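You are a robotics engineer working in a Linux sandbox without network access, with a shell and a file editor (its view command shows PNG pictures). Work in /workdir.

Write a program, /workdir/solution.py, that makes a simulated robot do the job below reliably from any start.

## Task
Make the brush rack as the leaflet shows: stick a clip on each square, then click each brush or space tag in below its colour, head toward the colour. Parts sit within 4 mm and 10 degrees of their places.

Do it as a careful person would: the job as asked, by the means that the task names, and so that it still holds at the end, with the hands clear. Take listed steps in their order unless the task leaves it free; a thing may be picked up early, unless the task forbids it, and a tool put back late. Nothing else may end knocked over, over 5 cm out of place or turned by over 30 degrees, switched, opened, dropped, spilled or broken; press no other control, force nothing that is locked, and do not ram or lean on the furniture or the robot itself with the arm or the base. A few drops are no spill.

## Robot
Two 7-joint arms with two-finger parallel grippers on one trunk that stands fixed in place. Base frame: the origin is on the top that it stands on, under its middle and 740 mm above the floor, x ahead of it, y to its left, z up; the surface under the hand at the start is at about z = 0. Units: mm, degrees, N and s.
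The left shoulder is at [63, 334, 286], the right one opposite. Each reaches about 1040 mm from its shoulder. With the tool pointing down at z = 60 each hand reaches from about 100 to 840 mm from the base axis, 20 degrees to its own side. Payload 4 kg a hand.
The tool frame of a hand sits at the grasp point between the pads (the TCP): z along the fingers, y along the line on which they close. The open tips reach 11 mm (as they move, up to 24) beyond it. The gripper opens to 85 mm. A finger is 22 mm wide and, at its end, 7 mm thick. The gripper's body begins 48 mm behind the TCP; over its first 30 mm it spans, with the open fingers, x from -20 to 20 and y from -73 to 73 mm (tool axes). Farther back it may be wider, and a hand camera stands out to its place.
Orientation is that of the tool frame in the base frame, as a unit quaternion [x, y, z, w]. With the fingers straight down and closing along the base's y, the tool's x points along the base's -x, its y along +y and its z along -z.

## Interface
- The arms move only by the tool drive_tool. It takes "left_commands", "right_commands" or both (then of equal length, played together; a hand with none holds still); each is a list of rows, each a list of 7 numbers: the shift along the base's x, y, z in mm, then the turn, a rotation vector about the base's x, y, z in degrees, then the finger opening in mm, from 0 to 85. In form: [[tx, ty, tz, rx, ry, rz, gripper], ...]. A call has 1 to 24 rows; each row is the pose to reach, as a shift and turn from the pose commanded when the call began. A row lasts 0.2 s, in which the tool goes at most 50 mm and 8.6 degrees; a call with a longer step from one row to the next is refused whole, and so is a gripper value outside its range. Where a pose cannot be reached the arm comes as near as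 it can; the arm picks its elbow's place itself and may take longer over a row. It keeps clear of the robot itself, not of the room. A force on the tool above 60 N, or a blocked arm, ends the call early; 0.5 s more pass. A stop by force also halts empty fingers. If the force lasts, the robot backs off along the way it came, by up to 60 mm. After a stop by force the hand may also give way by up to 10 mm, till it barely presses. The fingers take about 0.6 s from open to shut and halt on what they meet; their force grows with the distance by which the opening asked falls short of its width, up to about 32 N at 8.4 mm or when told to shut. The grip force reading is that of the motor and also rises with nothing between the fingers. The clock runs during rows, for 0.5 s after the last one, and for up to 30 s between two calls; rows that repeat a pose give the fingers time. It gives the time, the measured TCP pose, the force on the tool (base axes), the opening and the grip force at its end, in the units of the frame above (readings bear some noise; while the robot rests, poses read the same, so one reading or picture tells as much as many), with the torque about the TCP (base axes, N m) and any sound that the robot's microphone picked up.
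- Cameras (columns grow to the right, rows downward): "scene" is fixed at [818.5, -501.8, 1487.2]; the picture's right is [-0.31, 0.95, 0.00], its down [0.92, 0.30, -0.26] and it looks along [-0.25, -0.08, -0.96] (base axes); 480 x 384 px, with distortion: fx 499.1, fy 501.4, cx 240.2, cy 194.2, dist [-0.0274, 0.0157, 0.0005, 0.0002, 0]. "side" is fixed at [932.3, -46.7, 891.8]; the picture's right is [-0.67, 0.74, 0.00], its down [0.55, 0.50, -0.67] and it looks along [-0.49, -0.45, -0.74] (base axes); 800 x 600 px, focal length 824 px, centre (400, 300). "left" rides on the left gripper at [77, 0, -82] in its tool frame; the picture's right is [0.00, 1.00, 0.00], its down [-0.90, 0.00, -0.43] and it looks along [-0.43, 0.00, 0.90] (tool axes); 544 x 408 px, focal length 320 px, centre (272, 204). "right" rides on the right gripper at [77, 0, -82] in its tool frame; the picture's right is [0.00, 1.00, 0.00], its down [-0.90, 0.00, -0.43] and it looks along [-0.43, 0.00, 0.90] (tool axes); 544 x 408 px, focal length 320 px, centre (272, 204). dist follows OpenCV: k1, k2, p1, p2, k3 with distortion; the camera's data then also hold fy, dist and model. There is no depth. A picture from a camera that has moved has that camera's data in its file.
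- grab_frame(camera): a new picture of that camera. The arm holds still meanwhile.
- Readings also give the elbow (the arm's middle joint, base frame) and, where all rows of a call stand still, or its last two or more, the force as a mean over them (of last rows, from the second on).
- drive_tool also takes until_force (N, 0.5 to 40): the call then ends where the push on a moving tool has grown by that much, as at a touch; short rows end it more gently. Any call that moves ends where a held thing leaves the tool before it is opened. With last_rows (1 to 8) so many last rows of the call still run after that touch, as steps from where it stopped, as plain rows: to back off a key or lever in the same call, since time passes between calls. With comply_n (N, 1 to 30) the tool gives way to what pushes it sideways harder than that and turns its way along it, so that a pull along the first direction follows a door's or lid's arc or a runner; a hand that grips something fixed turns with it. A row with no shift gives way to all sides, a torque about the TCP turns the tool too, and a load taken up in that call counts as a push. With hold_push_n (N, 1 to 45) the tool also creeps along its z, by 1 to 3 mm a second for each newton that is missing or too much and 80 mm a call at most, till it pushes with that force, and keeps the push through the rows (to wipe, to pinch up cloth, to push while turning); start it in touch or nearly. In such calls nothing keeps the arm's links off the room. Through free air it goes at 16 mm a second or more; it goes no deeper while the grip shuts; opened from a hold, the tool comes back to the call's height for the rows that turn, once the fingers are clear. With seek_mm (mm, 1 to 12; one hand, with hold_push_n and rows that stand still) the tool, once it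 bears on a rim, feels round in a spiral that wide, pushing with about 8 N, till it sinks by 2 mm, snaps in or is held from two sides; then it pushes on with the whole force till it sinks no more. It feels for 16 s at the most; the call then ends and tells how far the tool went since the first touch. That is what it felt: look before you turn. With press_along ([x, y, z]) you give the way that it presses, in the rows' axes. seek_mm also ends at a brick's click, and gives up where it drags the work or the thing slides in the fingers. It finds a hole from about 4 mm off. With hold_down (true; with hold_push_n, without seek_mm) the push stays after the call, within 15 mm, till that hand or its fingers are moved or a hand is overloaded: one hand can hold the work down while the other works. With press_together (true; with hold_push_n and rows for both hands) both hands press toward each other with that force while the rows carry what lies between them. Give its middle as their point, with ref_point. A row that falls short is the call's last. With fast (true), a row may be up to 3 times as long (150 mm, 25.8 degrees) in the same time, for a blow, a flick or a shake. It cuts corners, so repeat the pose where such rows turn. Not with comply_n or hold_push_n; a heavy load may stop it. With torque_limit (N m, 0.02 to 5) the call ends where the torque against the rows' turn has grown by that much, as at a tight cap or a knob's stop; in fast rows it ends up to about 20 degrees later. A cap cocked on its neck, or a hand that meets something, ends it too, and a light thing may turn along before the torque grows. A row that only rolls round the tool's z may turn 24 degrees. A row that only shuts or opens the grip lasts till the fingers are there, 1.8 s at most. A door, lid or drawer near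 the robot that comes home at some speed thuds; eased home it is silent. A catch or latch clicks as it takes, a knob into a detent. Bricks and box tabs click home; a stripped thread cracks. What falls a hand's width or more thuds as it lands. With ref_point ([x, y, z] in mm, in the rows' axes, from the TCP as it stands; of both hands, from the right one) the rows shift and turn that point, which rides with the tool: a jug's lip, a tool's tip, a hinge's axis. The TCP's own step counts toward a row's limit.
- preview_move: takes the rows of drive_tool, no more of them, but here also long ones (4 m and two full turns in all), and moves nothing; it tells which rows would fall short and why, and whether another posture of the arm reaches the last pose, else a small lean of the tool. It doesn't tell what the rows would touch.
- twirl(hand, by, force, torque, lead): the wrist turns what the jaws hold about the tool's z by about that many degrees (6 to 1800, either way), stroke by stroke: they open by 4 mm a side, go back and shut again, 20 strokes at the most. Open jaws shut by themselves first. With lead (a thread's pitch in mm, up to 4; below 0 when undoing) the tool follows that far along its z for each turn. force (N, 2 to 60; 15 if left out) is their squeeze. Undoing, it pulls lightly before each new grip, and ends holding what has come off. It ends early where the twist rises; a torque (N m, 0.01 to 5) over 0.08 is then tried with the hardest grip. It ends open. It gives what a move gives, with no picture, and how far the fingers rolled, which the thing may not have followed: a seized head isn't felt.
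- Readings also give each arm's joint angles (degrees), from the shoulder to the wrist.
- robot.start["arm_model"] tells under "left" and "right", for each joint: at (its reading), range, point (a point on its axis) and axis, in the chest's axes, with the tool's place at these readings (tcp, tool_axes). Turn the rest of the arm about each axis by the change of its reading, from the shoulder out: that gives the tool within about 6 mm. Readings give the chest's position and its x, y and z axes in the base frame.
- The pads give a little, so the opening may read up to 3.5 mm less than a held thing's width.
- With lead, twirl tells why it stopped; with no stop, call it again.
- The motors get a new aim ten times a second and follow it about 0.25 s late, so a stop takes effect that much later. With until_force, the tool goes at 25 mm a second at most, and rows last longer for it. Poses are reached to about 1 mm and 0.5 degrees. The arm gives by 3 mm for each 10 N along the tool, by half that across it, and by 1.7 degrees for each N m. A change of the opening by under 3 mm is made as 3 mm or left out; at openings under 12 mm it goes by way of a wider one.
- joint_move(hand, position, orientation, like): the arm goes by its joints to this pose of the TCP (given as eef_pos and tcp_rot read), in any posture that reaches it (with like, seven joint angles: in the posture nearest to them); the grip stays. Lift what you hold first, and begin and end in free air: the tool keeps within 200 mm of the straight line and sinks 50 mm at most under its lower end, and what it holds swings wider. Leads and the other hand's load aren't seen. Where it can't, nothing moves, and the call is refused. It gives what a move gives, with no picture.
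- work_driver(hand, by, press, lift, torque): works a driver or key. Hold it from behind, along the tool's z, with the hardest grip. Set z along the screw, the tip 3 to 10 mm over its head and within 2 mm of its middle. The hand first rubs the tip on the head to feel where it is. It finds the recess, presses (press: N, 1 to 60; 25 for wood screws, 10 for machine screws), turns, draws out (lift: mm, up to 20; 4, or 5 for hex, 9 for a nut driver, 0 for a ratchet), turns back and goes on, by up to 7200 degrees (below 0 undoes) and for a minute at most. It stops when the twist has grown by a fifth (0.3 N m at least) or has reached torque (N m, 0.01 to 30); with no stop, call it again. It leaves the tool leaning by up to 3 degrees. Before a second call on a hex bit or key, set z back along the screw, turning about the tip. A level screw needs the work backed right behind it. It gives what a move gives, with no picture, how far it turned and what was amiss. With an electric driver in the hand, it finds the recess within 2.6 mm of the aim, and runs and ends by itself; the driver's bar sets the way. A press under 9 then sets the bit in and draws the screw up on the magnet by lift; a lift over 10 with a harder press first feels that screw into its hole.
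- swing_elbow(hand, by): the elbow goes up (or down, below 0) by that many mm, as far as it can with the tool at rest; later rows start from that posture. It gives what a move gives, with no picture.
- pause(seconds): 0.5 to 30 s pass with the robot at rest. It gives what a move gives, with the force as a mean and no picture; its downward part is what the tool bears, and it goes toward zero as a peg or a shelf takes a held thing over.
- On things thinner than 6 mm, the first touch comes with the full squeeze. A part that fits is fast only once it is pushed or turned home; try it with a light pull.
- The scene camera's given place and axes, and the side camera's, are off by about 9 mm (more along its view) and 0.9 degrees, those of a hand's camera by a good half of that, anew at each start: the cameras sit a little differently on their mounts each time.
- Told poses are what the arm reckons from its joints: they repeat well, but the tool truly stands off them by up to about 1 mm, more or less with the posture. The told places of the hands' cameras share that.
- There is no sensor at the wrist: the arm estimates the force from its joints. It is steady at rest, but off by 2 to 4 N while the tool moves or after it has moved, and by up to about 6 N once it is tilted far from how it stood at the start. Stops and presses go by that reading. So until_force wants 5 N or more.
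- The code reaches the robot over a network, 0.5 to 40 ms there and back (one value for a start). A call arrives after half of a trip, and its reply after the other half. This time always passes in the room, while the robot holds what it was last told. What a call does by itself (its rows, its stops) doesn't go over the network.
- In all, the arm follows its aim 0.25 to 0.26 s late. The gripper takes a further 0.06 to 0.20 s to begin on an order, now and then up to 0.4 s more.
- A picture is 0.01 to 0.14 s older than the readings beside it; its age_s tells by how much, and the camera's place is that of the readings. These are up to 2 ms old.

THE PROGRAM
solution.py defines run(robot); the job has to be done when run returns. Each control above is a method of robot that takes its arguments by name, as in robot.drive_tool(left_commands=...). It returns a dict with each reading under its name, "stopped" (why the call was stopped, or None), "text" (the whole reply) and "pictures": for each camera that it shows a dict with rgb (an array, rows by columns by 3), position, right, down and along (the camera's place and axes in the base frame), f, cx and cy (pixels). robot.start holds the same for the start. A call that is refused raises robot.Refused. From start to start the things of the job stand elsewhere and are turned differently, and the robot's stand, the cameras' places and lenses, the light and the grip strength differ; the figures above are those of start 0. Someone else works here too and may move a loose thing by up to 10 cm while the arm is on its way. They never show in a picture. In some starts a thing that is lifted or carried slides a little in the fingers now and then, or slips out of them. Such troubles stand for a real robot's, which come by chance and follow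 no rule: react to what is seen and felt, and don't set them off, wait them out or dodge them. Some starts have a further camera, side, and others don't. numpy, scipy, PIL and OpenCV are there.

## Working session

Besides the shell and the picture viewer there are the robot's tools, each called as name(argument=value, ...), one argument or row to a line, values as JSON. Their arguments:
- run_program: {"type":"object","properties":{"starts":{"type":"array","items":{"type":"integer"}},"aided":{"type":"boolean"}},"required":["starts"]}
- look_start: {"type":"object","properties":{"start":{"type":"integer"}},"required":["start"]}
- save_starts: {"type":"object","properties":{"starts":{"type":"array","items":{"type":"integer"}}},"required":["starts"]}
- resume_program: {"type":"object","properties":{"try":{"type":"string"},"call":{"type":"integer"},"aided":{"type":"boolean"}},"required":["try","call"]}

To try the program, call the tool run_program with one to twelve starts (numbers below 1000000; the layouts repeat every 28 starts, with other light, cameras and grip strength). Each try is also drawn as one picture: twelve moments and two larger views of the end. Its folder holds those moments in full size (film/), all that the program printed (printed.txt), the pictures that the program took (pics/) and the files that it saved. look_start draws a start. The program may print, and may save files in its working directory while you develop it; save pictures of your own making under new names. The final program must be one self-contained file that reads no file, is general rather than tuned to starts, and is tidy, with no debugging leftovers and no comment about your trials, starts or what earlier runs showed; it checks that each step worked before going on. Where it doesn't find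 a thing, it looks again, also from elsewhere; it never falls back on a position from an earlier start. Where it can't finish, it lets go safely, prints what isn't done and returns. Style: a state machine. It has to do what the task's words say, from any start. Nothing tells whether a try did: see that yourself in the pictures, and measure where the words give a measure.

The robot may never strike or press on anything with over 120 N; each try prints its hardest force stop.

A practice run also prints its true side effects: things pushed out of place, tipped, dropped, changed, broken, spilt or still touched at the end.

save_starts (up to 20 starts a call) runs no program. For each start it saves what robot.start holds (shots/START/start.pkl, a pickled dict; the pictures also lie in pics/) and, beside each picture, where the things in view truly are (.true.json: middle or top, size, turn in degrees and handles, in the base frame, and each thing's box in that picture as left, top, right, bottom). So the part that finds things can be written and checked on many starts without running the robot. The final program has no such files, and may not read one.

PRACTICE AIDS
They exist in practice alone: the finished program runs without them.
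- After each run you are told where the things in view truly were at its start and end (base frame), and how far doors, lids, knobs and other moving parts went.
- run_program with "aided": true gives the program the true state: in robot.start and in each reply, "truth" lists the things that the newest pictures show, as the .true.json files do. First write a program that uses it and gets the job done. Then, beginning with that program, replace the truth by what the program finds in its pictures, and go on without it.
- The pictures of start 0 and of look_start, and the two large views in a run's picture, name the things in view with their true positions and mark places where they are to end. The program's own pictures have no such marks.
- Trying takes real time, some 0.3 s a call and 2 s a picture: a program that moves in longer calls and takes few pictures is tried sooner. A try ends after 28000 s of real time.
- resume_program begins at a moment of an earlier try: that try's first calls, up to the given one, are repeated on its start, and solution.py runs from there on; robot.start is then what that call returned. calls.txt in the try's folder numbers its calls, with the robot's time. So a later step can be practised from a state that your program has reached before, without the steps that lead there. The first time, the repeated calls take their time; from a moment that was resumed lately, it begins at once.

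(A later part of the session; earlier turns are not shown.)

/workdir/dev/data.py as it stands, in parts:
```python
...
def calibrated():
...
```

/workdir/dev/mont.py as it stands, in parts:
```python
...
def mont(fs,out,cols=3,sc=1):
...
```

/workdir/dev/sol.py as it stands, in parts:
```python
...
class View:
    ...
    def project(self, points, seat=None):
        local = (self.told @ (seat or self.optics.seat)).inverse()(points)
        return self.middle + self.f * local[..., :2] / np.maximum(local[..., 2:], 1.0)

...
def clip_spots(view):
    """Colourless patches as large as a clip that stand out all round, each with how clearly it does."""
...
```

```bash
cd /workdir && cat src/c_parts.py && cat dev/data.py dev/t_survey.py dev/build.sh
```

```text
# ---------------------------------------------------------------- the parts

# A part's origin is the point of its underside that belongs on the middle of its square, and its axes then lie
# along the frame's: x runs from head to tail, or along a clip's channel.

@dataclass(eq=False)
class Shape:
    """Convex pieces as (points, layer from below, shade); two pieces of one shade show no edge between them."""
    name: str
    pieces: list

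    @cached_property
    def points(self):
        return np.vstack([piece[0] for piece in self.pieces])

    @cached_property
    def spine(self):
        """Points along the middle, from end to end."""
        low, high = self.points[:, 0].min() + 9, self.points[:, 0].max() - 9
        return box(np.linspace(low, high, int((high - low) / 8) + 2), (0,), (6,))

    @cached_property
    def middle(self):
        return self.spine.mean(0)


def ring(middle, first, second):
    around = np.linspace(0, 2 * np.pi, 20, endpoint=False)[:, None]
    return np.array(middle) + np.cos(around) * first + np.sin(around) * second


def stem(*sections):
    """Ovals (x, half width, half height) round the axis of a handle."""
    return np.vstack([ring((x, 0, AXIS_Z), Y * wide, Z * high) for x, wide, high in sections])


def stack(x, *sections):
    """Level ovals (z, half length, half width) over one another."""
    return np.vstack([ring((x, 0, z), X * long, Y * wide) for z, long, wide in sections])


def prong(*corners):
    return np.array([(x, y, z) for x in (-5, 5) for y, z in corners], float)


PLAIN, COLOURED = 0, 1
AXIS_Z = 5.5
CLIP = Shape("clip", [(box((-11, 11), (-11, 11), (1.2, 2.5)), 0, 1)] + [
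    (piece * [1, side, 1], 1, 3 + side) for side in (-1, 1) for piece in (
        prong((4, 2.5), (6.6, 2.5), (4, 8.5), (6.6, 8.5)), prong((4, 8.5), (6.6, 8.5), (6.1, 13.7), (7, 13.5)))])
BRUSH = Shape("brush", [
    (stem((92.6, 1.5, 1), (91, 3.8, 2.4), (87.7, 5.5, 3.4), (77.7, 8.4, 5.2), (67.7, 9.7, 6), (57.7, 10.1, 6.2),
          (47.7, 9.6, 5.9), (37.7, 8.2, 5.2), (27.7, 6, 4)), 0, COLOURED),
    (stem((27.7, 6, 4), (17.7, 4.2, 3.1)), 0, COLOURED),
    (stem((17.7, 4.2, 3.1), (5, 3.4, 2.6)), 0, COLOURED),
    (stem((5, 3.4, 2.6), (-24, 3.4, 2.6)), 0, COLOURED),
    (stack(-38.7, (0, 7, 4.5), (2.5, 14.5, 9.3), (5.3, 18, 12), (8.6, 17.4, 11.5)), 0, COLOURED),
    (np.vstack([box((39.3, 83), (-3.6, 3.6), (9.5,)), box((50, 68), (-3.6, 3.6), (10.5,))]), 1, PLAIN),
    (stack(-38.7, (8.6, 16.7, 11), (18.7, 18, 12.1)), 1, PLAIN),
    (stack(-38.7, (18.7, 18, 12.1), (20.8, 16.6, 11.2), (24, 7, 4.5)), 2, COLOURED)])
TAG = Shape("space tag", [
    (np.vstack([box((12.7, 56), (-11.2, 11.2), (1, 10)), box((13.7, 55), (-10.2, 10.2), (0, 11))]), 0, COLOURED),
    (box((-15, 14), (-3.4, 3.4), (3.3, 7.8)), 0, COLOURED),
    (stack(-21, (0, 8.6, 8.6), (8.4, 8.6, 8.6)), 0, COLOURED),
    (box((17.2, 51.7), (-7.7, 7.7), (11,)), 1, PLAIN)])


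class Drawing:
    """A shape as one view would show it."""
    FINE, MARGIN = 2, 10

    def __init__(self, shape, pose, view):
        self.shape, self.view = shape, view
        self.pixels = [view.project(pose(piece[0])) for piece in shape.pieces]
        everything, size = np.vstack(self.pixels), np.array(view.shape[::-1])
        self.low = np.clip(everything.min(0) - self.MARGIN, 0, size - 2).astype(int)
        self.high = np.clip(everything.max(0) + self.MARGIN, self.low + 1, size).astype(int)
        self.shades = np.array([PLAIN] + [piece[2] for piece in shape.pieces])
        self.labels = np.zeros((self.high - self.low)[::-1] * self.FINE, np.uint8)
        eye = pose.inverse()(view.camera.p)
        above = np.sign(eye[2] - AXIS_Z)
        order = [(above * layer, -np.linalg.norm(points.mean(0) - eye)) for points, layer, _ in shape.pieces]
        for i in sorted(range(len(order)), key=order.__getitem__):
            fill(self.labels, self._fine(self.pixels[i]), i + 1)

    def _fine(self, pixels):
        return (pixels - self.low + 0.5) * self.FINE - 0.5

    def _label(self, pixels):
        at = np.clip(np.round(self._fine(pixels)), 0, np.array(self.labels.shape[::-1]) - 1).astype(int)
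        return self.labels[at[:, 1], at[:, 0]]

    def crop(self, image):
        return image[self.low[1]:self.high[1], self.low[0]:self.high[0]]

    @property
    def coloured(self):
        return self.shades[self.labels[::self.FINE, ::self.FINE]] == COLOURED

    def edges(self):
        """Points of the shape on its visible edges, with the picture's normals toward the lower shade."""
        rows = []
        for i, ((points, _, _), pixels) in enumerate(zip(self.shape.pieces, self.pixels)):
            hull = cv2.convexHull(pixels.astype(np.float32), returnPoints=False)[:, 0]
            corners = np.hstack([points, pixels])[hull]
            sides = np.roll(corners, -1, 0) - corners
            ends = np.concatenate([[0], np.cumsum(np.linalg.norm(sides[:, 3:], axis=1))])
            along = np.interp(np.arange(1, ends[-1], max(2.5, ends[-1] / 150)), ends, np.arange(len(ends)))
            side = np.minimum(along.astype(int), len(hull) - 1)
            rows.append(np.hstack([corners[side] + sides[side] * (along - side)[:, None],
                                   unit(sides[side][:, [4, 3]] * [1, -1]), np.full((len(side), 1), i + 1)]))
        points, pixels, normals, label = np.hsplit(np.vstack(rows), [3, 5, 7])
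        if not len(points):
            return points, normals
        inner, outer = self._label(pixels - normals * 0.8), self._label(pixels + normals * 1.3)
        drop = np.sign(self.shades[inner] - self.shades[outer])
        seen = (inner == label[:, 0]) & (drop != 0) & (sample(self.view.clear, pixels) > 0.99)
        return points[seen], (normals * drop[:, None])[seen]


def edge_matches(shape, pose, views, response, reach):
    matches = []
    for view in views:
        points, normals = Drawing(shape, pose, view).edges()
        if len(points):
            matches.append(seek(view, pose, points, normals, response(view), reach))
    return matches


def refine(shape, pose, views, response, reaches, spread):
    for reach in reaches:
        pose = adjust(pose, edge_matches(shape, pose, views, response, reach), spread, max(0.7, reach / 4))
    return pose


def any_edge(view):
    """Response to a change of brightness or colour along the normal, less the change across it."""
    def response(pixels, normals):
        xx, xy, yy = np.moveaxis(sample(view.structure, pixels), -1, 0)
        u, v = normals[:, None, 0], normals[:, None, 1]
        along = np.maximum(xx * u * u + 2 * xy * u * v + yy * v * v, 0)
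        return soften(np.sqrt(along) - np.sqrt(np.maximum(xx + yy - along, 0)), 0.04)
    return response


def colour_edge(colour):
    return lambda view: falling(view.tint(colour), 0.2)


# ---------------------------------------------------------------- finding the parts

ANY_WAY = (10, 10, 5, 12, 12, 12)


@dataclass
class Sighting:
    shape: Shape
    pose: Pose
    score: float

    @property
    def middle(self):
        return self.pose(self.shape.middle)

    @property
    def spine(self):
        return self.pose(self.shape.spine)


def resting(shape, rotation, middle, level):
    """The shape so turned, with its middle over this point and its lowest point on this level."""
    lowest = (shape.points @ rotation[2]).min()
    return Pose(rotation, flat(middle - rotation @ shape.middle) + Z * (level - min(lowest, 0)))


def settle(shape, pose, views, response):
    """Lays a pose that is all but flat on the table, mat or board quite flat on it."""
    level = min((TABLE_Z, MAT_Z, BOARD_Z), key=lambda z: abs(z - pose.p[2]))
    laid = resting(shape, turn(Z * heading(pose.R @ X)), pose(shape.middle), level)
    laid.p[2] = level
    if pose.tilt > 7 or abs(pose(shape.spine) - laid(shape.spine))[:, 2].max() > 2.2:
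        return pose
    return refine(shape, laid, views, response, (2, 2), ON_THE_LEVEL)


def overlap(shape, pose, views, colour):
    """How well the shape's coloured patches cover those in the pictures, from 0 to 1."""
    both, either = 0, 1
    for view in views:
        drawing = Drawing(shape, pose, view)
        near = cv2.dilate((drawing.labels[::2, ::2] > 0).astype(np.uint8), np.ones((17, 17), np.uint8))
        counted = (near > 0) & (drawing.crop(view.clear) > 0)
        drawn, seen = drawing.coloured[counted], drawing.crop(view.tint(colour))[counted] > 0.55
        both, either = both + np.sum(drawn & seen), either + np.sum(drawn | seen)
    return both / either


def colour_streaks(view, colour):
    """Middle, direction and length of each long patch of this colour."""
    mask = ((view.tint(colour) > 0.62) & (view.clear > 0)).astype(np.uint8)
    count, labels = cv2.connectedComponents(cv2.dilate(cv2.medianBlur(mask, 3), np.ones((11, 11), np.uint8)))
    streaks = []
    for label in np.flatnonzero(np.bincount(labels[mask > 0], minlength=count)[1:] > 120) + 1:
        points = view.ground(np.argwhere((labels == label) & (mask > 0))[:, ::-1], MAT_Z + AXIS_Z)
        mean = points.mean(0)
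        direction = np.linalg.eigh(np.cov(points.T))[1][:, 2]
        low, high = np.percentile((points - mean) @ direction, (0.3, 99.7))
        if 45 < high - low < 230:
            streaks.append((mean + direction * (low + high) / 2, direction, high - low))
    return streaks


def fit_coloured(views, colour, streak, rolls):
    """The brush or tag that best explains a streak."""
    middle, direction, length = streak
    response, tries = colour_edge(colour), []
    shapes = [shape for shape, fits in ((BRUSH, length > 90), (TAG, length < 125)) if fits]
    spread = ANY_WAY if len(views) > 1 else (10, 10, 0.3, 1, 1, 12)
    for shape, end, roll in product(shapes, (0, 180), rolls):
        pose = resting(shape, turn(Z * (heading(direction) + end)) @ turn(X * roll), middle, MAT_Z)
        pose = refine(shape, pose, views, response, (16, 8, 4), spread)
        tries.append(Sighting(shape, pose, overlap(shape, pose, views, colour)))
    for best in sorted(tries, key=lambda s: -s.score)[:3]:
        best.pose = refine(best.shape, best.pose, views, response, (4, 3, 2), spread)
        best.score = overlap(best.shape, best.pose, views, colour)
    best = max(tries, key=lambda s: s.score)
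    return Sighting(best.shape, settle(best.shape, best.pose, views, response), best.score)


def clip_spots(view):
    """Colourless patches as large as a clip that stand out all round, each with how clearly it does."""
    centre = view.ground(view.middle, MAT_Z + 3)
    steps = np.arange(-330, 331, 2.0)
    grid = centre + box(steps, steps, (0,)).reshape(len(steps), len(steps), 3)
    pixels = view.project(grid)
    clear, light, chroma = (sample(image, pixels) for image in (view.clear, view.light, view.chroma))
    near_light, near_chroma, far_light, far_chroma = (
        cv2.GaussianBlur(image, (0, 0), blur) for blur in (2.2, 1.3) for image in (light, chroma))
    contrasts = []
    for step in np.round(ring((0, 0, 0), X * 10, Y * 10)[:, :2]).astype(int):
        darker = near_light - np.roll(far_light, step, (0, 1))
        other = np.linalg.norm(np.roll(far_chroma, step, (0, 1)) - near_chroma, axis=-1)
        contrasts.append(np.maximum(darker, 2.2 * other))
    score = np.sort(contrasts, 0)[3] - np.maximum(np.linalg.norm(near_chroma, axis=-1) - 0.06, 0) * 4
    score = cv2.GaussianBlur(score, (0, 0), 1) * (near_light > np.log(75)) * ndimage.minimum_filter(clear, 9)
    peaks = (score == ndimage.maximum_filter(score, 13)) & (score > 0.1)
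    return list(zip(grid[peaks], score[peaks]))


def stances(tilt, step, period=360):
    return [turn(Z * yaw) @ turn(tilt) for yaw in range(0, period, step)]


UPRIGHT = stances((0, 0, 0), 10, 180)
ASLANT = [rotation for way in range(0, 180, 45) for rotation in stances(turn(Z * way) @ X * 22, 15)]
FALLEN = stances(X * 107, 15) + stances(Y * 115, 15) + stances(X * 180, 15, 180)


def edge_score(pose, views):
    """How much of a clip's edges the pictures show, from 0 to 1."""
    found = [np.zeros(8)]
    for view in views:
        points, normals = Drawing(CLIP, pose, view).edges()
        if len(points):
            found.append(any_edge(view)(view.project(pose(points))[:, None], normals)[:, 0])
    return np.concatenate(found).mean()


def scan_clip(view, rotations, near, places):
    """For each of these rotations, how well a clip's edges match with the clip at each of these places."""
    shifts = view.project(places + Z * 5) - view.project(near + Z * 5)
    reach = int(min(abs(shifts).max(), 150)) + 2
    half = reach + int(22 * view.scale(near))
    corner = np.round(view.project(near + Z * 5)) - half
    window = corner + np.mgrid[:2 * half + 1, :2 * half + 1][::-1].transpose(1, 2, 0)
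    maps = []
    for normal in ring((0, 0, 0), X, Y)[:10, :2]:
        strength = any_edge(view)(window, np.tile(np.float32(normal), (len(window), 1)))
        maps.append(cv2.dilate(strength * sample(view.clear, window), np.ones((3, 3), np.uint8)))
    scores = []
    for rotation in rotations:
        pose = resting(CLIP, rotation, near, near[2])
        points, normals = Drawing(CLIP, pose, view).edges()
        total = np.zeros((2 * reach + 1, 2 * reach + 1), np.float32)
        starts = np.clip(np.round(view.project(pose(points)) - corner) - reach, 0, 2 * (half - reach)).astype(int)
        for (u, v), way in zip(starts, np.round(heading(normals.T) / 18).astype(int) % 10):
            total += maps[way][v:v + len(total), u:u + len(total)]
        scores.append(sample(total, shifts + reach) / (len(points) + 4))
    return np.array(scores)


def fit_clip(views, near, radius, levels, rotations=UPRIGHT + ASLANT + FALLEN):
    """The clip that best explains the edges within this radius."""
    near, steps = flat(near) + Z * np.mean(levels), np.arange(-radius, radius + 0.1, 0.7)
    places = flat(near) + box(steps, steps, levels)
    scores = sum(scan_clip(view, rotations, near, places) for view in views)
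    spread = (3, 3, 3, 8, 8, 8) if len(views) > 1 else (3, 3, 0.2, 1, 1, 8)
    tries = []
    for i in np.argsort(-scores.max(1))[:8]:
        place = places[scores[i].argmax()]
        pose = refine(CLIP, resting(CLIP, rotations[i], place, place[2]), views, any_edge, (3, 2, 1.5, 1.5), spread)
        tries.append(Sighting(CLIP, pose, edge_score(pose, views)))
    best = max(tries, key=lambda s: s.score)
    return Sighting(CLIP, settle(CLIP, best.pose, views, any_edge), best.score)
import pickle,glob,re,sys
sys.path.insert(0,'/workdir/dev'); sys.path.insert(0,'/workdir')
def logs():
    out={}
    for f in sorted(glob.glob('/workdir/runs/02[56]_*/log.pkl')):
        out[int(re.search(r'start(\d+)',f).group(1))]=pickle.load(open(f,'rb'))
    return dict(sorted(out.items()))
def calibrated():
    import sol
    C=pickle.load(open('/workdir/dev/cal.pkl','rb')); out={}
    for s,d in logs().items():
        c=C[s]; op=sol.Optics(); op.seat=sol.Pose(c[0],c[1]); op.white=c[2]; op.colours=c[5]
        V=[]
        for e in d['log']:
            v=sol.View(e['pic'],op,85); v.tag=e['tag']
            if v.tag.startswith('near'):
                g=v.ground(v.middle,14); v.t=min([t for t in d['T'] if t['name']==v.tag[5:]],key=lambda t:sol.apart(g,sol.np.array(t['centre'])))
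            V.append(v)
        out[s]=dict(op=op,frame=sol.Pose(c[3],c[4]),V=V,T=d['T'])
    return out
def overlay(v,items,half=None,sc=3,centre=None):
    import sol,cv2,numpy as np
    im=cv2.resize(v.picture['rgb'],None,fx=sc,fy=sc,interpolation=cv2.INTER_CUBIC)
    for shape,pose in items:
        P,N=sol.Drawing(shape,pose,v).edges()
        if len(P):
            for q in (v.project(pose(P))+.5)*sc: cv2.circle(im,(int(q[0]),int(q[1])),1,(255,0,255) if shape.name=='clip' else (255,255,255),-1)
    if half:
        c=(v.project(items[0][1](items[0][0].middle) if centre is None else centre)*sc).astype(int); h=int(half*sc); im=cv2.getRectSubPix(im,(2*h,2*h),(float(c[0]),float(c[1])))
    return im
from data import *
from sol import *
import time
np.set_printoptions(precision=2,suppress=True,linewidth=200)
D=calibrated()
for s,d in D.items():
    V=[v for v in d['V'] if v.tag=='survey']; t0=time.time()
    C=[np.array(t['centre']) for t in d['T'] if 'clip' in t['name']]
    S=[x for v in V for x in clip_spots(v)]
    true=[max([sc for p,sc in S if apart(p,c)<12],default=0) for c in C]
    false=sorted([(round(float(sc),2),int(p[0]),int(p[1])) for p,sc in S if min(apart(p,c) for c in C)>=12])[::-1]
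    t1=time.time()
    print(s,np.sort(true),len(false),false[:4])
    out=[]
    for col in d['op'].colours:
        F=sorted([fit_coloured([v],col,k,(0,)) for v in V for k in colour_streaks(v,col)],key=lambda f:-f.score)
        if not F: out.append('NONE'); continue
        e=min(apart(F[0].middle,np.array(t['centre'])) for t in d['T'])
        out.append('%s %.2f e%.0f (%.2f)'%(F[0].shape.name[:1],F[0].score,e,max([f.score for f in F if apart(f.middle,F[0].middle)>70],default=0)))
    print('     ',' | '.join(out),'%.1f %.1f'%(t1-t0,time.time()-t1))
cd /workdir; cat src/[a-z]_*.py > dev/sol.py
```

```bash
cd /workdir && cat dev/collect.py dev/base.py dev/t_cal.py dev/mont.py
```

```text
import pickle, json
import numpy as np, cv2
from scipy.spatial.transform import Rotation as Rot
DOWN = Rot.from_quat([0,1,0,0]); AX=np.array([60,-330.,0]); SH=np.array([60,-330,285.7])
def rz(a): return Rot.from_euler('z',a,degrees=True)
def rv(v): return Rot.from_rotvec(v,degrees=True)
def azim(p): return np.degrees(np.arctan2(p[1]-AX[1],p[0]-AX[0]))
def polar(p,R):
    a=azim(p); M=rz(-a)*R*(rz(180)*DOWN).inv()
    z=M.apply([0,0,1]); ax=np.cross([0,0,1],z); n=np.linalg.norm(ax)
    lean=ax/max(n,1e-9)*np.degrees(np.arctan2(n,z[2]))
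    spin=(rv(-lean)*M).as_rotvec(degrees=True)[2]
    return np.array([a,np.hypot(*(p-AX)[:2]),p[2],lean[0],lean[1],spin])
def unpolar(c):
    return AX+rz(c[0]).apply([c[1],0,c[2]]), rz(c[0])*rv([c[3],c[4],0])*rz(c[5]+180)*DOWN
class Arm:
    def __init__(s,r):
        s.r=r; s.last=r.start; s.sync(); s.g=85; s.log=[]
    def sync(s): s.p=np.array(s.last['right_eef_pos']); s.R=Rot.from_quat(s.last['right_tcp_rot'])
    def go(s,p,R):
        c0,c1=polar(s.p,s.R),polar(np.array(p,float),R)
        for n in range(1,200):
            W=[unpolar(c0+(c1-c0)*i/n) for i in range(n+1)]
            if all(np.linalg.norm(a[0]-b[0])<45 and np.degrees((a[1]*b[1].inv()).magnitude())<8.2 for a,b in zip(W,W[1:])): break
        W=W[1:]
        while W:
            w,W=W[:24],W[24:]
            s.last=s.r.drive_tool(right_commands=[[*map(float,p_-s.p),*map(float,(R_*s.R.inv()).as_rotvec(degrees=True)),s.g] for p_,R_ in w])
            s.p,s.R=w[-1]
            ex=[x for x in s.last['text'].split('\n') if not x.startswith(('left_','right_','chest','time','right joints','left joints'))]
            if ex: print(ex); s.sync()
    def snap(s,tag):
        r=s.r.grab_frame(camera='right'); c=r['pictures']['right']
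        cam=s.p+s.R.apply([77,0,-81.6])
        print(tag,'polar',np.round(polar(s.p,s.R)),'eef-cmd',np.round(s.last['right_eef_pos']-s.p,1),'cam-cmd',np.round(c['position']-cam,1),'ang',np.round(np.degrees(np.cross(s.R.apply([-.4304,0,.9026]),c['along'])),2),np.round((Rot.from_quat(s.last['right_tcp_rot'])*s.R.inv()).as_rotvec(degrees=True),2),s.last['right_joint angles'],r.get('right_eef_pos'))
        s.log.append(dict(tag=tag,pic=c,truth=r.get('truth'),p=s.p,q=s.R.as_quat(),mp=s.last['right_eef_pos'],mq=s.last['right_tcp_rot']))
    def view(s,pt,R,dist,tag):
        s.go(np.array(pt)-R.apply([-.4304,0,.9026])*dist-R.apply([77,0,-81.6]),R); s.snap(tag)
def ok(p,R):
    z=R.apply([0,0,1]); w=p-309.5*z-SH; d=np.linalg.norm(w); h=np.hypot(*w[:2])
    if not(262<d<718) or h<130 or w[:2]@(p-SH)[:2]<0: return False
    el=np.arctan2(w[2],h)+np.arccos((420.8**2+d*d-314.3**2)/(2*420.8*d))
    e=420.8*np.array([*(w[:2]/h*np.cos(el)),np.sin(el)])
    return np.degrees(np.arccos((w-e)@z/314.3))<110
def look(a,pt,dist,pref,tag,side=0):
    pt=np.array(pt,float)
    for lean in sorted(np.arange(-50.5,36,2.5),key=lambda l:abs(l-pref)):
        R=unpolar([azim(pt),1,0,side,lean,0])[1]
        if ok(pt-R.apply([-.4304,0,.9026])*dist-R.apply([77,0,-81.6]),R): a.view(pt,R,dist,tag); return
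    print('no view',pt)
def run(robot):
    a=Arm(robot)
    robot.drive_tool(left_commands=[[0,40*i,0,0,0,0,85] for i in range(1,8)])
    T=robot.start['truth']
    a.go(a.p+[60,0,40],a.R)
    f=np.array([t for t in T if 'frame' in t['name']][0]['centre']); c=np.array([f[0]-50,f[1],17.])
    look(a,unpolar([-50,400,8,0,0,0])[0],380,-25.5,'find')
    for yaw,pitch,d,dy in [(180,25,260,0),(90,10,230,-40),(15,0,250,0),(270,0,200,60),(180,-10,170,-60)]:
        a.view(c+[0,dy,0],rz(yaw)*rv([0,pitch,0])*DOWN,d,'cal')
    for u,v,pref in [(-60,-380,-25.5),(130,-370,-25.5),(130,-120,-25.5),(140,130,-25.5),(140,390,-25.5),(-80,340,-10)]:
        look(a,[f[0]+u,f[1]+v,8],335,pref,'survey')
    P=[t for t in T if 'frame' not in t['name']]
    P.sort(key=lambda t:-azim(t['centre']))
    for t in P:
        for side in ([-22,22] if t['tilt']>6 else [0]):
            look(a,t['centre'],170 if 'clip' in t['name'] else 200,0,'near '+t['name'],side)
    pickle.dump(dict(log=a.log,T=T),open('log.pkl','wb'))
    print(' '*3000)
import pickle, time
import numpy as np, cv2
from scipy.spatial.transform import Rotation as Rot
DOWN = Rot.from_quat([0,1,0,0])
def ori(yaw, pitch=0, roll=0):
    return Rot.from_euler('z',yaw,degrees=True)*Rot.from_euler('y',pitch,degrees=True)*Rot.from_euler('x',roll,degrees=True)*DOWN
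class Arm:
    def __init__(s, robot, hand='right'):
        s.r=robot; s.h=hand; s.last=robot.start; s.g=min(85,s.last[hand+'_gripper_width']); s.n=0; s.log=[]
    @property
    def p(s): return np.array(s.last[s.h+'_eef_pos'],float)
    @property
    def R(s): return Rot.from_quat(s.last[s.h+'_tcp_rot'])
    def show(s,tag=''):
        l=s.last;h=s.h
        print(tag,'t',l['time_s'],'p',l[h+'_eef_pos'],'e',np.round((s.R*DOWN.inv()).as_euler('ZYX',degrees=True),1).tolist(),'F',l[h+'_contact_force'],'T',l[h+'_wrist_torque'],'w',l[h+'_gripper_width'],'gf',l[h+'_grip_force'],'q',l[h+'_joint angles'],'stop',l['stopped'],[x for x in l['text'].split('\n') if 'sound' in x.lower()])
    def drive(s,rows,**k):
        s.last=s.r.drive_tool(**{s.h+'_commands':[[float(v) for v in r] for r in rows]},**k); return s.last
    def go(s,p,R=None,g=None,step=45,**k):
        if g is not None: s.g=g
        R=s.R if R is None else R
        while True:
            d=np.array(p,float)-s.p; rv=(R*s.R.inv()).as_rotvec(degrees=True)
            n=max(1,int(np.ceil(max(np.linalg.norm(d)/step,np.linalg.norm(rv)/8))))
            m=min(n,24)
            s.drive([[*(d*i/n),*(rv*i/n),s.g] for i in range(1,m+1)],**k)
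            if m==n or s.last['stopped']: return s.last
    def snap(s,name,cam=None):
        cam=cam or s.h
        r=s.r.grab_frame(camera=cam)
        pic=r['pictures'][cam]
        pickle.dump(dict(pic=pic,truth=r.get('truth'),p=s.p,q=s.R.as_quat(),w=s.last[s.h+'_gripper_width']),open(name+'.pkl','wb'))
        return pic
    def aim(s,pt,R,dist):
        "put camera axis through pt at dist"
        cam=np.array(pt)-R.apply([-0.4307,0,0.9025])*dist
        return cam-R.apply([77,0,-82])
    def fine(s,p,R=None,g=None,n=2):
        s.go(p,R,g)
        for i in range(n):
            if np.linalg.norm(s.p-p)<0.3: break
            s.go(p,R)
    def grip(s,g,n=2):
        s.g=g; return s.drive([[0,0,0,0,0,0,g]]*n)
    def rel(s,d,n=1,**k):
        return s.drive([[*(np.array(d,float)*i/n),0,0,0,s.g] for i in range(1,n+1)],**k)
    def extra(s):
        print('   >>',[x for x in s.last['text'].split('\n') if not x.startswith(('left_','right_','chest','time','right joints','left joints'))])
    def near(s,p,name=''):
        T=[t for t in s.last['truth'] if name in t['name']]
        t=min(T,key=lambda t:np.linalg.norm(np.array(t['centre'][:2])-p[:2])); print('   truth',t['name'],t['centre'],t['yaw'],t['tilt'],t['foot_top_z']); return t
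def get(a,p,name):
    T=[t for t in a.last['truth'] if name in t['name']]
    return min(T,key=lambda t:np.linalg.norm(np.array(t['centre'][:2])-np.array(p[:2])))
def state(a,p,name):
    return [(t['centre'],t['yaw'],t['tilt'],t['foot_top_z']) for t in (get(a,p,name),get(a,p,'clip'),get(a,p,'frame'))]
def bondtest(a,p,name='ink',half=74.5):
    t=get(a,p,name); x,y,_=t['centre']
    a.go([*a.p[:2],90]); a.go([x+half+17,y,90],ori(90),0); a.go([x+half+17,y,44],ori(90))
    print('TEST before',state(a,p,name))
    a.rel([-14,0,0],10); print('TEST after ',state(a,p,name),a.last['right_contact_force']); a.extra()
    a.rel([5,0,0]); a.rel([0,0,45],2)
def az(p): return np.degrees(np.arctan2(p[1]+334,p[0]-63))
def travel(a,p,yaw,g=None,z=110):
    a.go([*a.p[:2],max(z,a.p[2])])
    y0=(a.R*DOWN.inv()).as_euler('ZYX',degrees=True)[0]
    y0=az(a.p)+(y0-az(a.p))%360; y1=az(p)+(yaw-az(p))%360
    if abs(y1-y0)>150: a.go((a.p+[*p[:2],z])/2,ori((y0+y1)/2),g)
    a.go([*p[:2],z],ori(y1),g)
def best(p,yaw): return min([yaw,yaw+180],key=lambda y:abs((y-az(p))%360-180))
def fine(a,p,R):
    for i in range(6):
        a.go(p,R)
        if np.linalg.norm((a.p-p)[:2])<.35: break
        p=np.array(p)+[0,0,1.2 if i%2==0 else -1.2]
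def clip(a,p,y,depth=9):
    t=get(a,p,'clip'); p=t['centre'][:2]; yaw=best(p,t['yaw']); R=ori(yaw)
    travel(a,p,yaw,30)
    fine(a,[*p,50],R); a.go([*p,37],R); a.grip(0); a.rel([0,0,60],3)
    travel(a,[310,y],90); fine(a,[310,y,52],ori(90))
    a.rel([0,0,-12],10,until_force=6); a.rel([0,0,-depth],5); a.show('press'); a.rel([0,0,depth],3); a.show('relax')
    a.drive([[0,0,1.05,0,0,0,0]]*3); a.show('pull'); a.rel([0,0,-1.05]); a.grip(20); a.rel([0,0,50],3); return a.near(a.p)
def lay(a,p,name,y):
    t=get(a,p,name); ax=np.array([-np.sin(np.radians(t['yaw'])),np.cos(np.radians(t['yaw']))])
    gy,cy=(-30,17.7) if name=='ink' else (-21,13)
    p=np.array(t['centre'][:2])+ax*gy
    yaw=best(p,t['yaw']+90); fy=180+yaw-t['yaw']-90
    travel(a,p,yaw,40); a.go([*p,33.5],ori(yaw)); a.grip(0); a.show('grip'); a.rel([0,0,70],4)
    c=get(a,[310,y],'clip')['centre']
    q=np.array([c[0]+cy-gy,c[1],58]); travel(a,q,fy); fine(a,q,ori(fy)); a.near(a.p,name); a.snap('above_%d'%y)
    a.rel([0,0,44.3-a.p[2]],6); a.show('laid'); a.extra(); a.grip(30); a.rel([0,0,50],3); print(state(a,c,name)); a.snap('laid_%d'%y)
def clip(a,p,y,depth=10):
    t=get(a,p,'clip'); p=t['centre'][:2]; yaw=best(p,t['yaw']); R=ori(yaw)
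    travel(a,p,yaw,30)
    fine(a,[*p,50],R); a.go([*p,37],R); a.grip(0); a.rel([0,0,60],3)
    travel(a,[310,y],90); fine(a,[310,y,49],ori(90))
    a.rel([0,0,45.5-a.p[2]],3); a.grip(16); a.rel([0,0,-depth-1.5],5); a.show('press'); a.rel([0,0,depth+2],3); a.go([*a.p[:2],70]); return a.near(a.p)
def press(a,y,name,dx,g,ztouch,depth,n=10,yaw=90):
    c=get(a,[310,y],'clip')['centre']
    print('PRESS',y,name,dx,g,depth)
    travel(a,[c[0]+dx,c[1]],yaw,g,z=85); fine(a,[c[0]+dx,c[1],68 if name=='ink' else 58],ori(yaw)); a.snap('pre%d'%a.n); a.n+=1
    a.rel([0,0,ztouch+3-a.p[2]],3); a.show('above')
    a.rel([0,0,-3-depth],n); a.show('press'); a.extra(); print(state(a,c,name))
    a.rel([0,0,depth+3],4); a.extra(); a.go([*a.p[:2],80]); a.extra()
    bondtest(a,c,name,74.5 if name=='ink' else 43)
Y=[-807.5+45*i for i in range(8)]
def relstate(a):
    T=a.last['truth']; f=[t for t in T if 'frame' in t['name']][0]
    th=np.radians(f['yaw']-90); M=np.array([[np.cos(th),np.sin(th)],[-np.sin(th),np.cos(th)]])
    out=[]
    for t in T:
        d=M@(np.array(t['centre'][:2])-f['centre'][:2])
        if t is not f and abs(d[0])<110 and abs(d[1])<200: out.append((round((d[1]+157.5)/45),t['name'].split()[-1],round(d[0],1),round((d[1]+180)%45-22.5,1),t['centre'][2],t['yaw']-f['yaw'],t['tilt']))
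    print('frame',f['centre'],f['yaw'])
    for o in sorted(out): print('    ',*o)
    return f
def shove(a,v=70):
    a.go([*a.p[:2],110]); a.r.grab_frame(camera='scene'); f=relstate(a); x,y,_=f['centre']
    travel(a,[x+119+60,y],90,0); a.go([x+119+60,y,37],ori(90))
    a.drive([[-v,0,0,0,0,0,0]]*2,fast=True); a.extra(); a.rel([10,0,0]); a.go([*a.p[:2],110]); a.go([*a.p[:2],112]);  relstate(a)
def shove(a,v=140,over=12):
    a.go([*a.p[:2],110]); a.r.grab_frame(camera='scene'); f=relstate(a); x,y,_=f['centre']
    X=x+119+7+v-over
    travel(a,[X,y],90,0); a.go([X,y,37],ori(90)); a.go([X,y,37],ori(90))
    a.drive([[-v-15,0,0,0,0,0,0]]*1 if False else [[-v,0,0,0,0,0,0]]*2,fast=True); a.extra(); a.rel([10,0,0]); a.go([*a.p[:2],110]); a.go([*a.p[:2],112]);  relstate(a)
def tilt(a,ang=58,back=False):
    a.go([*a.p[:2],110]); a.r.grab_frame(camera='scene'); a.go([*a.p[:2],112]); f=relstate(a); x,y,_=f['centre']
    yaw=f['yaw']; ex=np.array([np.sin(np.radians(yaw)),-np.cos(np.radians(yaw)),0]); ey=np.cross([0,0,1],ex)
    g=np.array([x,y,0])-111*ex
    travel(a,g,yaw,30); fine(a,g+[0,0,55],ori(yaw)); a.go(g+[0,0,41.8],ori(yaw)); a.grip(0); a.show('rim')
    piv=np.array([x,y,8])+119*ex
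    a.drive([[0,0,0,*(ey*ang*i/24),0] for i in range(1,25)],ref_point=[float(v) for v in piv-a.p]); a.show('tilt'); a.extra()
    a.last=a.r.pause(seconds=1); a.extra(); a.snap('tilt','scene'); a.snap('tilt2')
    a.last=a.r.pause(seconds=.5)
    f=get(a,a.p,'frame'); print('frame',f['centre'],f['tilt'])
    a.drive([[0,0,0,*(-ey*ang*i/24),0] for i in range(1,25)],ref_point=[float(v) for v in piv-a.p]); a.grip(30); a.rel([0,0,70],3)
    a.r.grab_frame(camera='scene'); a.rel([0,0,3]); relstate(a)
def click(a,y,name,dx,g,z0,step=1.0,n=12,yaw=90,fmax=12):
    c=get(a,[310,y],'clip')['centre']
    print('CLICK',y,name,dx,g)
    travel(a,[c[0]+dx,c[1]],yaw,g,z=85); fine(a,[c[0]+dx,c[1],68 if name=='ink' else 60],ori(yaw))
    a.rel([0,0,z0-a.p[2]],3); a.show('above')
    for i in range(n):
        a.rel([0,0,-step],1); a.show('  step'); a.extra()
        if 'snap' in a.last['text'] or a.last['right_contact_force'][2]>fmax: break
    a.rel([0,0,10],1); a.extra(); a.go([*a.p[:2],80]); a.extra(); a.go([*a.p[:2],85]); print(state(a,c,name))
def over(a,y,name,dx,g,z0,depth,yaw=90):
    c=get(a,[310,y],'clip')['centre']
    print('OVER',y,name,dx,g)
    travel(a,[c[0]+dx,c[1]],yaw,g,z=85); fine(a,[c[0]+dx,c[1],68 if name=='ink' else 60],ori(yaw))
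    a.rel([0,0,z0-a.p[2]],3); a.rel([0,0,-depth],8); a.show('  over'); a.extra()
    a.rel([0,0,depth+5],1); a.extra(); a.go([*a.p[:2],80]); a.extra(); a.go([*a.p[:2],85]); print(state(a,c,name))
from data import *
import sol; from sol import *
np.set_printoptions(precision=2,suppress=True,linewidth=200)
def setup(d):
    L=d['log']; op=Optics()
    V=[View(e['pic'],op,85) for e in L if e['tag']=='cal']
    pose,col=discover_frame(V[0])
    b=sample(V[0].rgb,V[0].project(pose(box((-60,10,30,50),SLOT_Y,(0,))))); w=np.median(b/b.mean(1,keepdims=True),0); op.white=w
    V=[View(e['pic'],op,85) for e in L if e['tag']=='cal']
    pose,col=discover_frame(V[0])
    pose,left=calibrate(op,V,pose,col)
    return op,pose,col,left,V
if __name__=='__main__':
  for free in (0,1):
    sol.SPREAD=(20,20,5*free,0,0,10,5,5,5,.6,.6,.6)
    for s,d in logs().items():
        op,pose,col,left,V=setup(d)
        f=[t for t in d['T'] if 'frame' in t['name']][0]
        per=[]
        for v in V:
            p=pose
            for r in (3,2): p=adjust(p,frame_matches(v,p,range(8),r),ON_THE_LEVEL)
            per.append(apart(p(SQUARES[4]),pose(SQUARES[4])))
        print(s,discover_frame(View(d['log'][0]['pic'],Optics(),85)) is not None,pose.p,f['centre'][:2],'%.2f'%heading(pose.R@X),'seat',op.seat.p,turn_vector(op.seat.R),'left %.2f'%left,np.array(per),op.white)
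import sys,pickle
from PIL import Image, ImageDraw
def load(f):
    if f.endswith('.pkl'): return Image.fromarray(pickle.load(open(f,'rb'))['pic']['rgb'])
    return Image.open(f).convert('RGB')
def mont(fs,out,cols=3,sc=1):
    ims=[load(f) if isinstance(f,str) else Image.fromarray(f) for f in fs]
    ims=[i.resize((int(i.width*sc),int(i.height*sc)),Image.LANCZOS) for i in ims]
    w=max(i.width for i in ims);h=max(i.height for i in ims)
    W=Image.new('RGB',(w*cols,h*((len(ims)+cols-1)//cols)))
    for k,i in enumerate(ims):
        if isinstance(fs[k],str): ImageDraw.Draw(i).text((2,2),fs[k].split('/')[-1],fill=(255,255,0))
        W.paste(i,((k%cols)*w,(k//cols)*h))
    W.save(out)
if __name__=='__main__':
    mont(sys.argv[3:],'/workdir/dev/m.png',int(sys.argv[1]),float(sys.argv[2]))
```

```bash
cd /workdir/dev && sh build.sh && cat > t_x.py <<'E'
from data import *
from sol import *
from mont import mont
D=calibrated()
ims=[]
for s in (13,5):
    d=D[s]
    for v in [v for v in d['V'] if v.tag=='survey']:
        im=v.picture['rgb'].copy()
        for p,sc in clip_spots(v):
            q=v.project(p); cv2.circle(im,(int(q[0]),int(q[1])),3,(255,0,255),1)
        ims.append(im)
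mont(ims,'m.png',3,1)
E
python t_x.py
```

```text
(no output)
```

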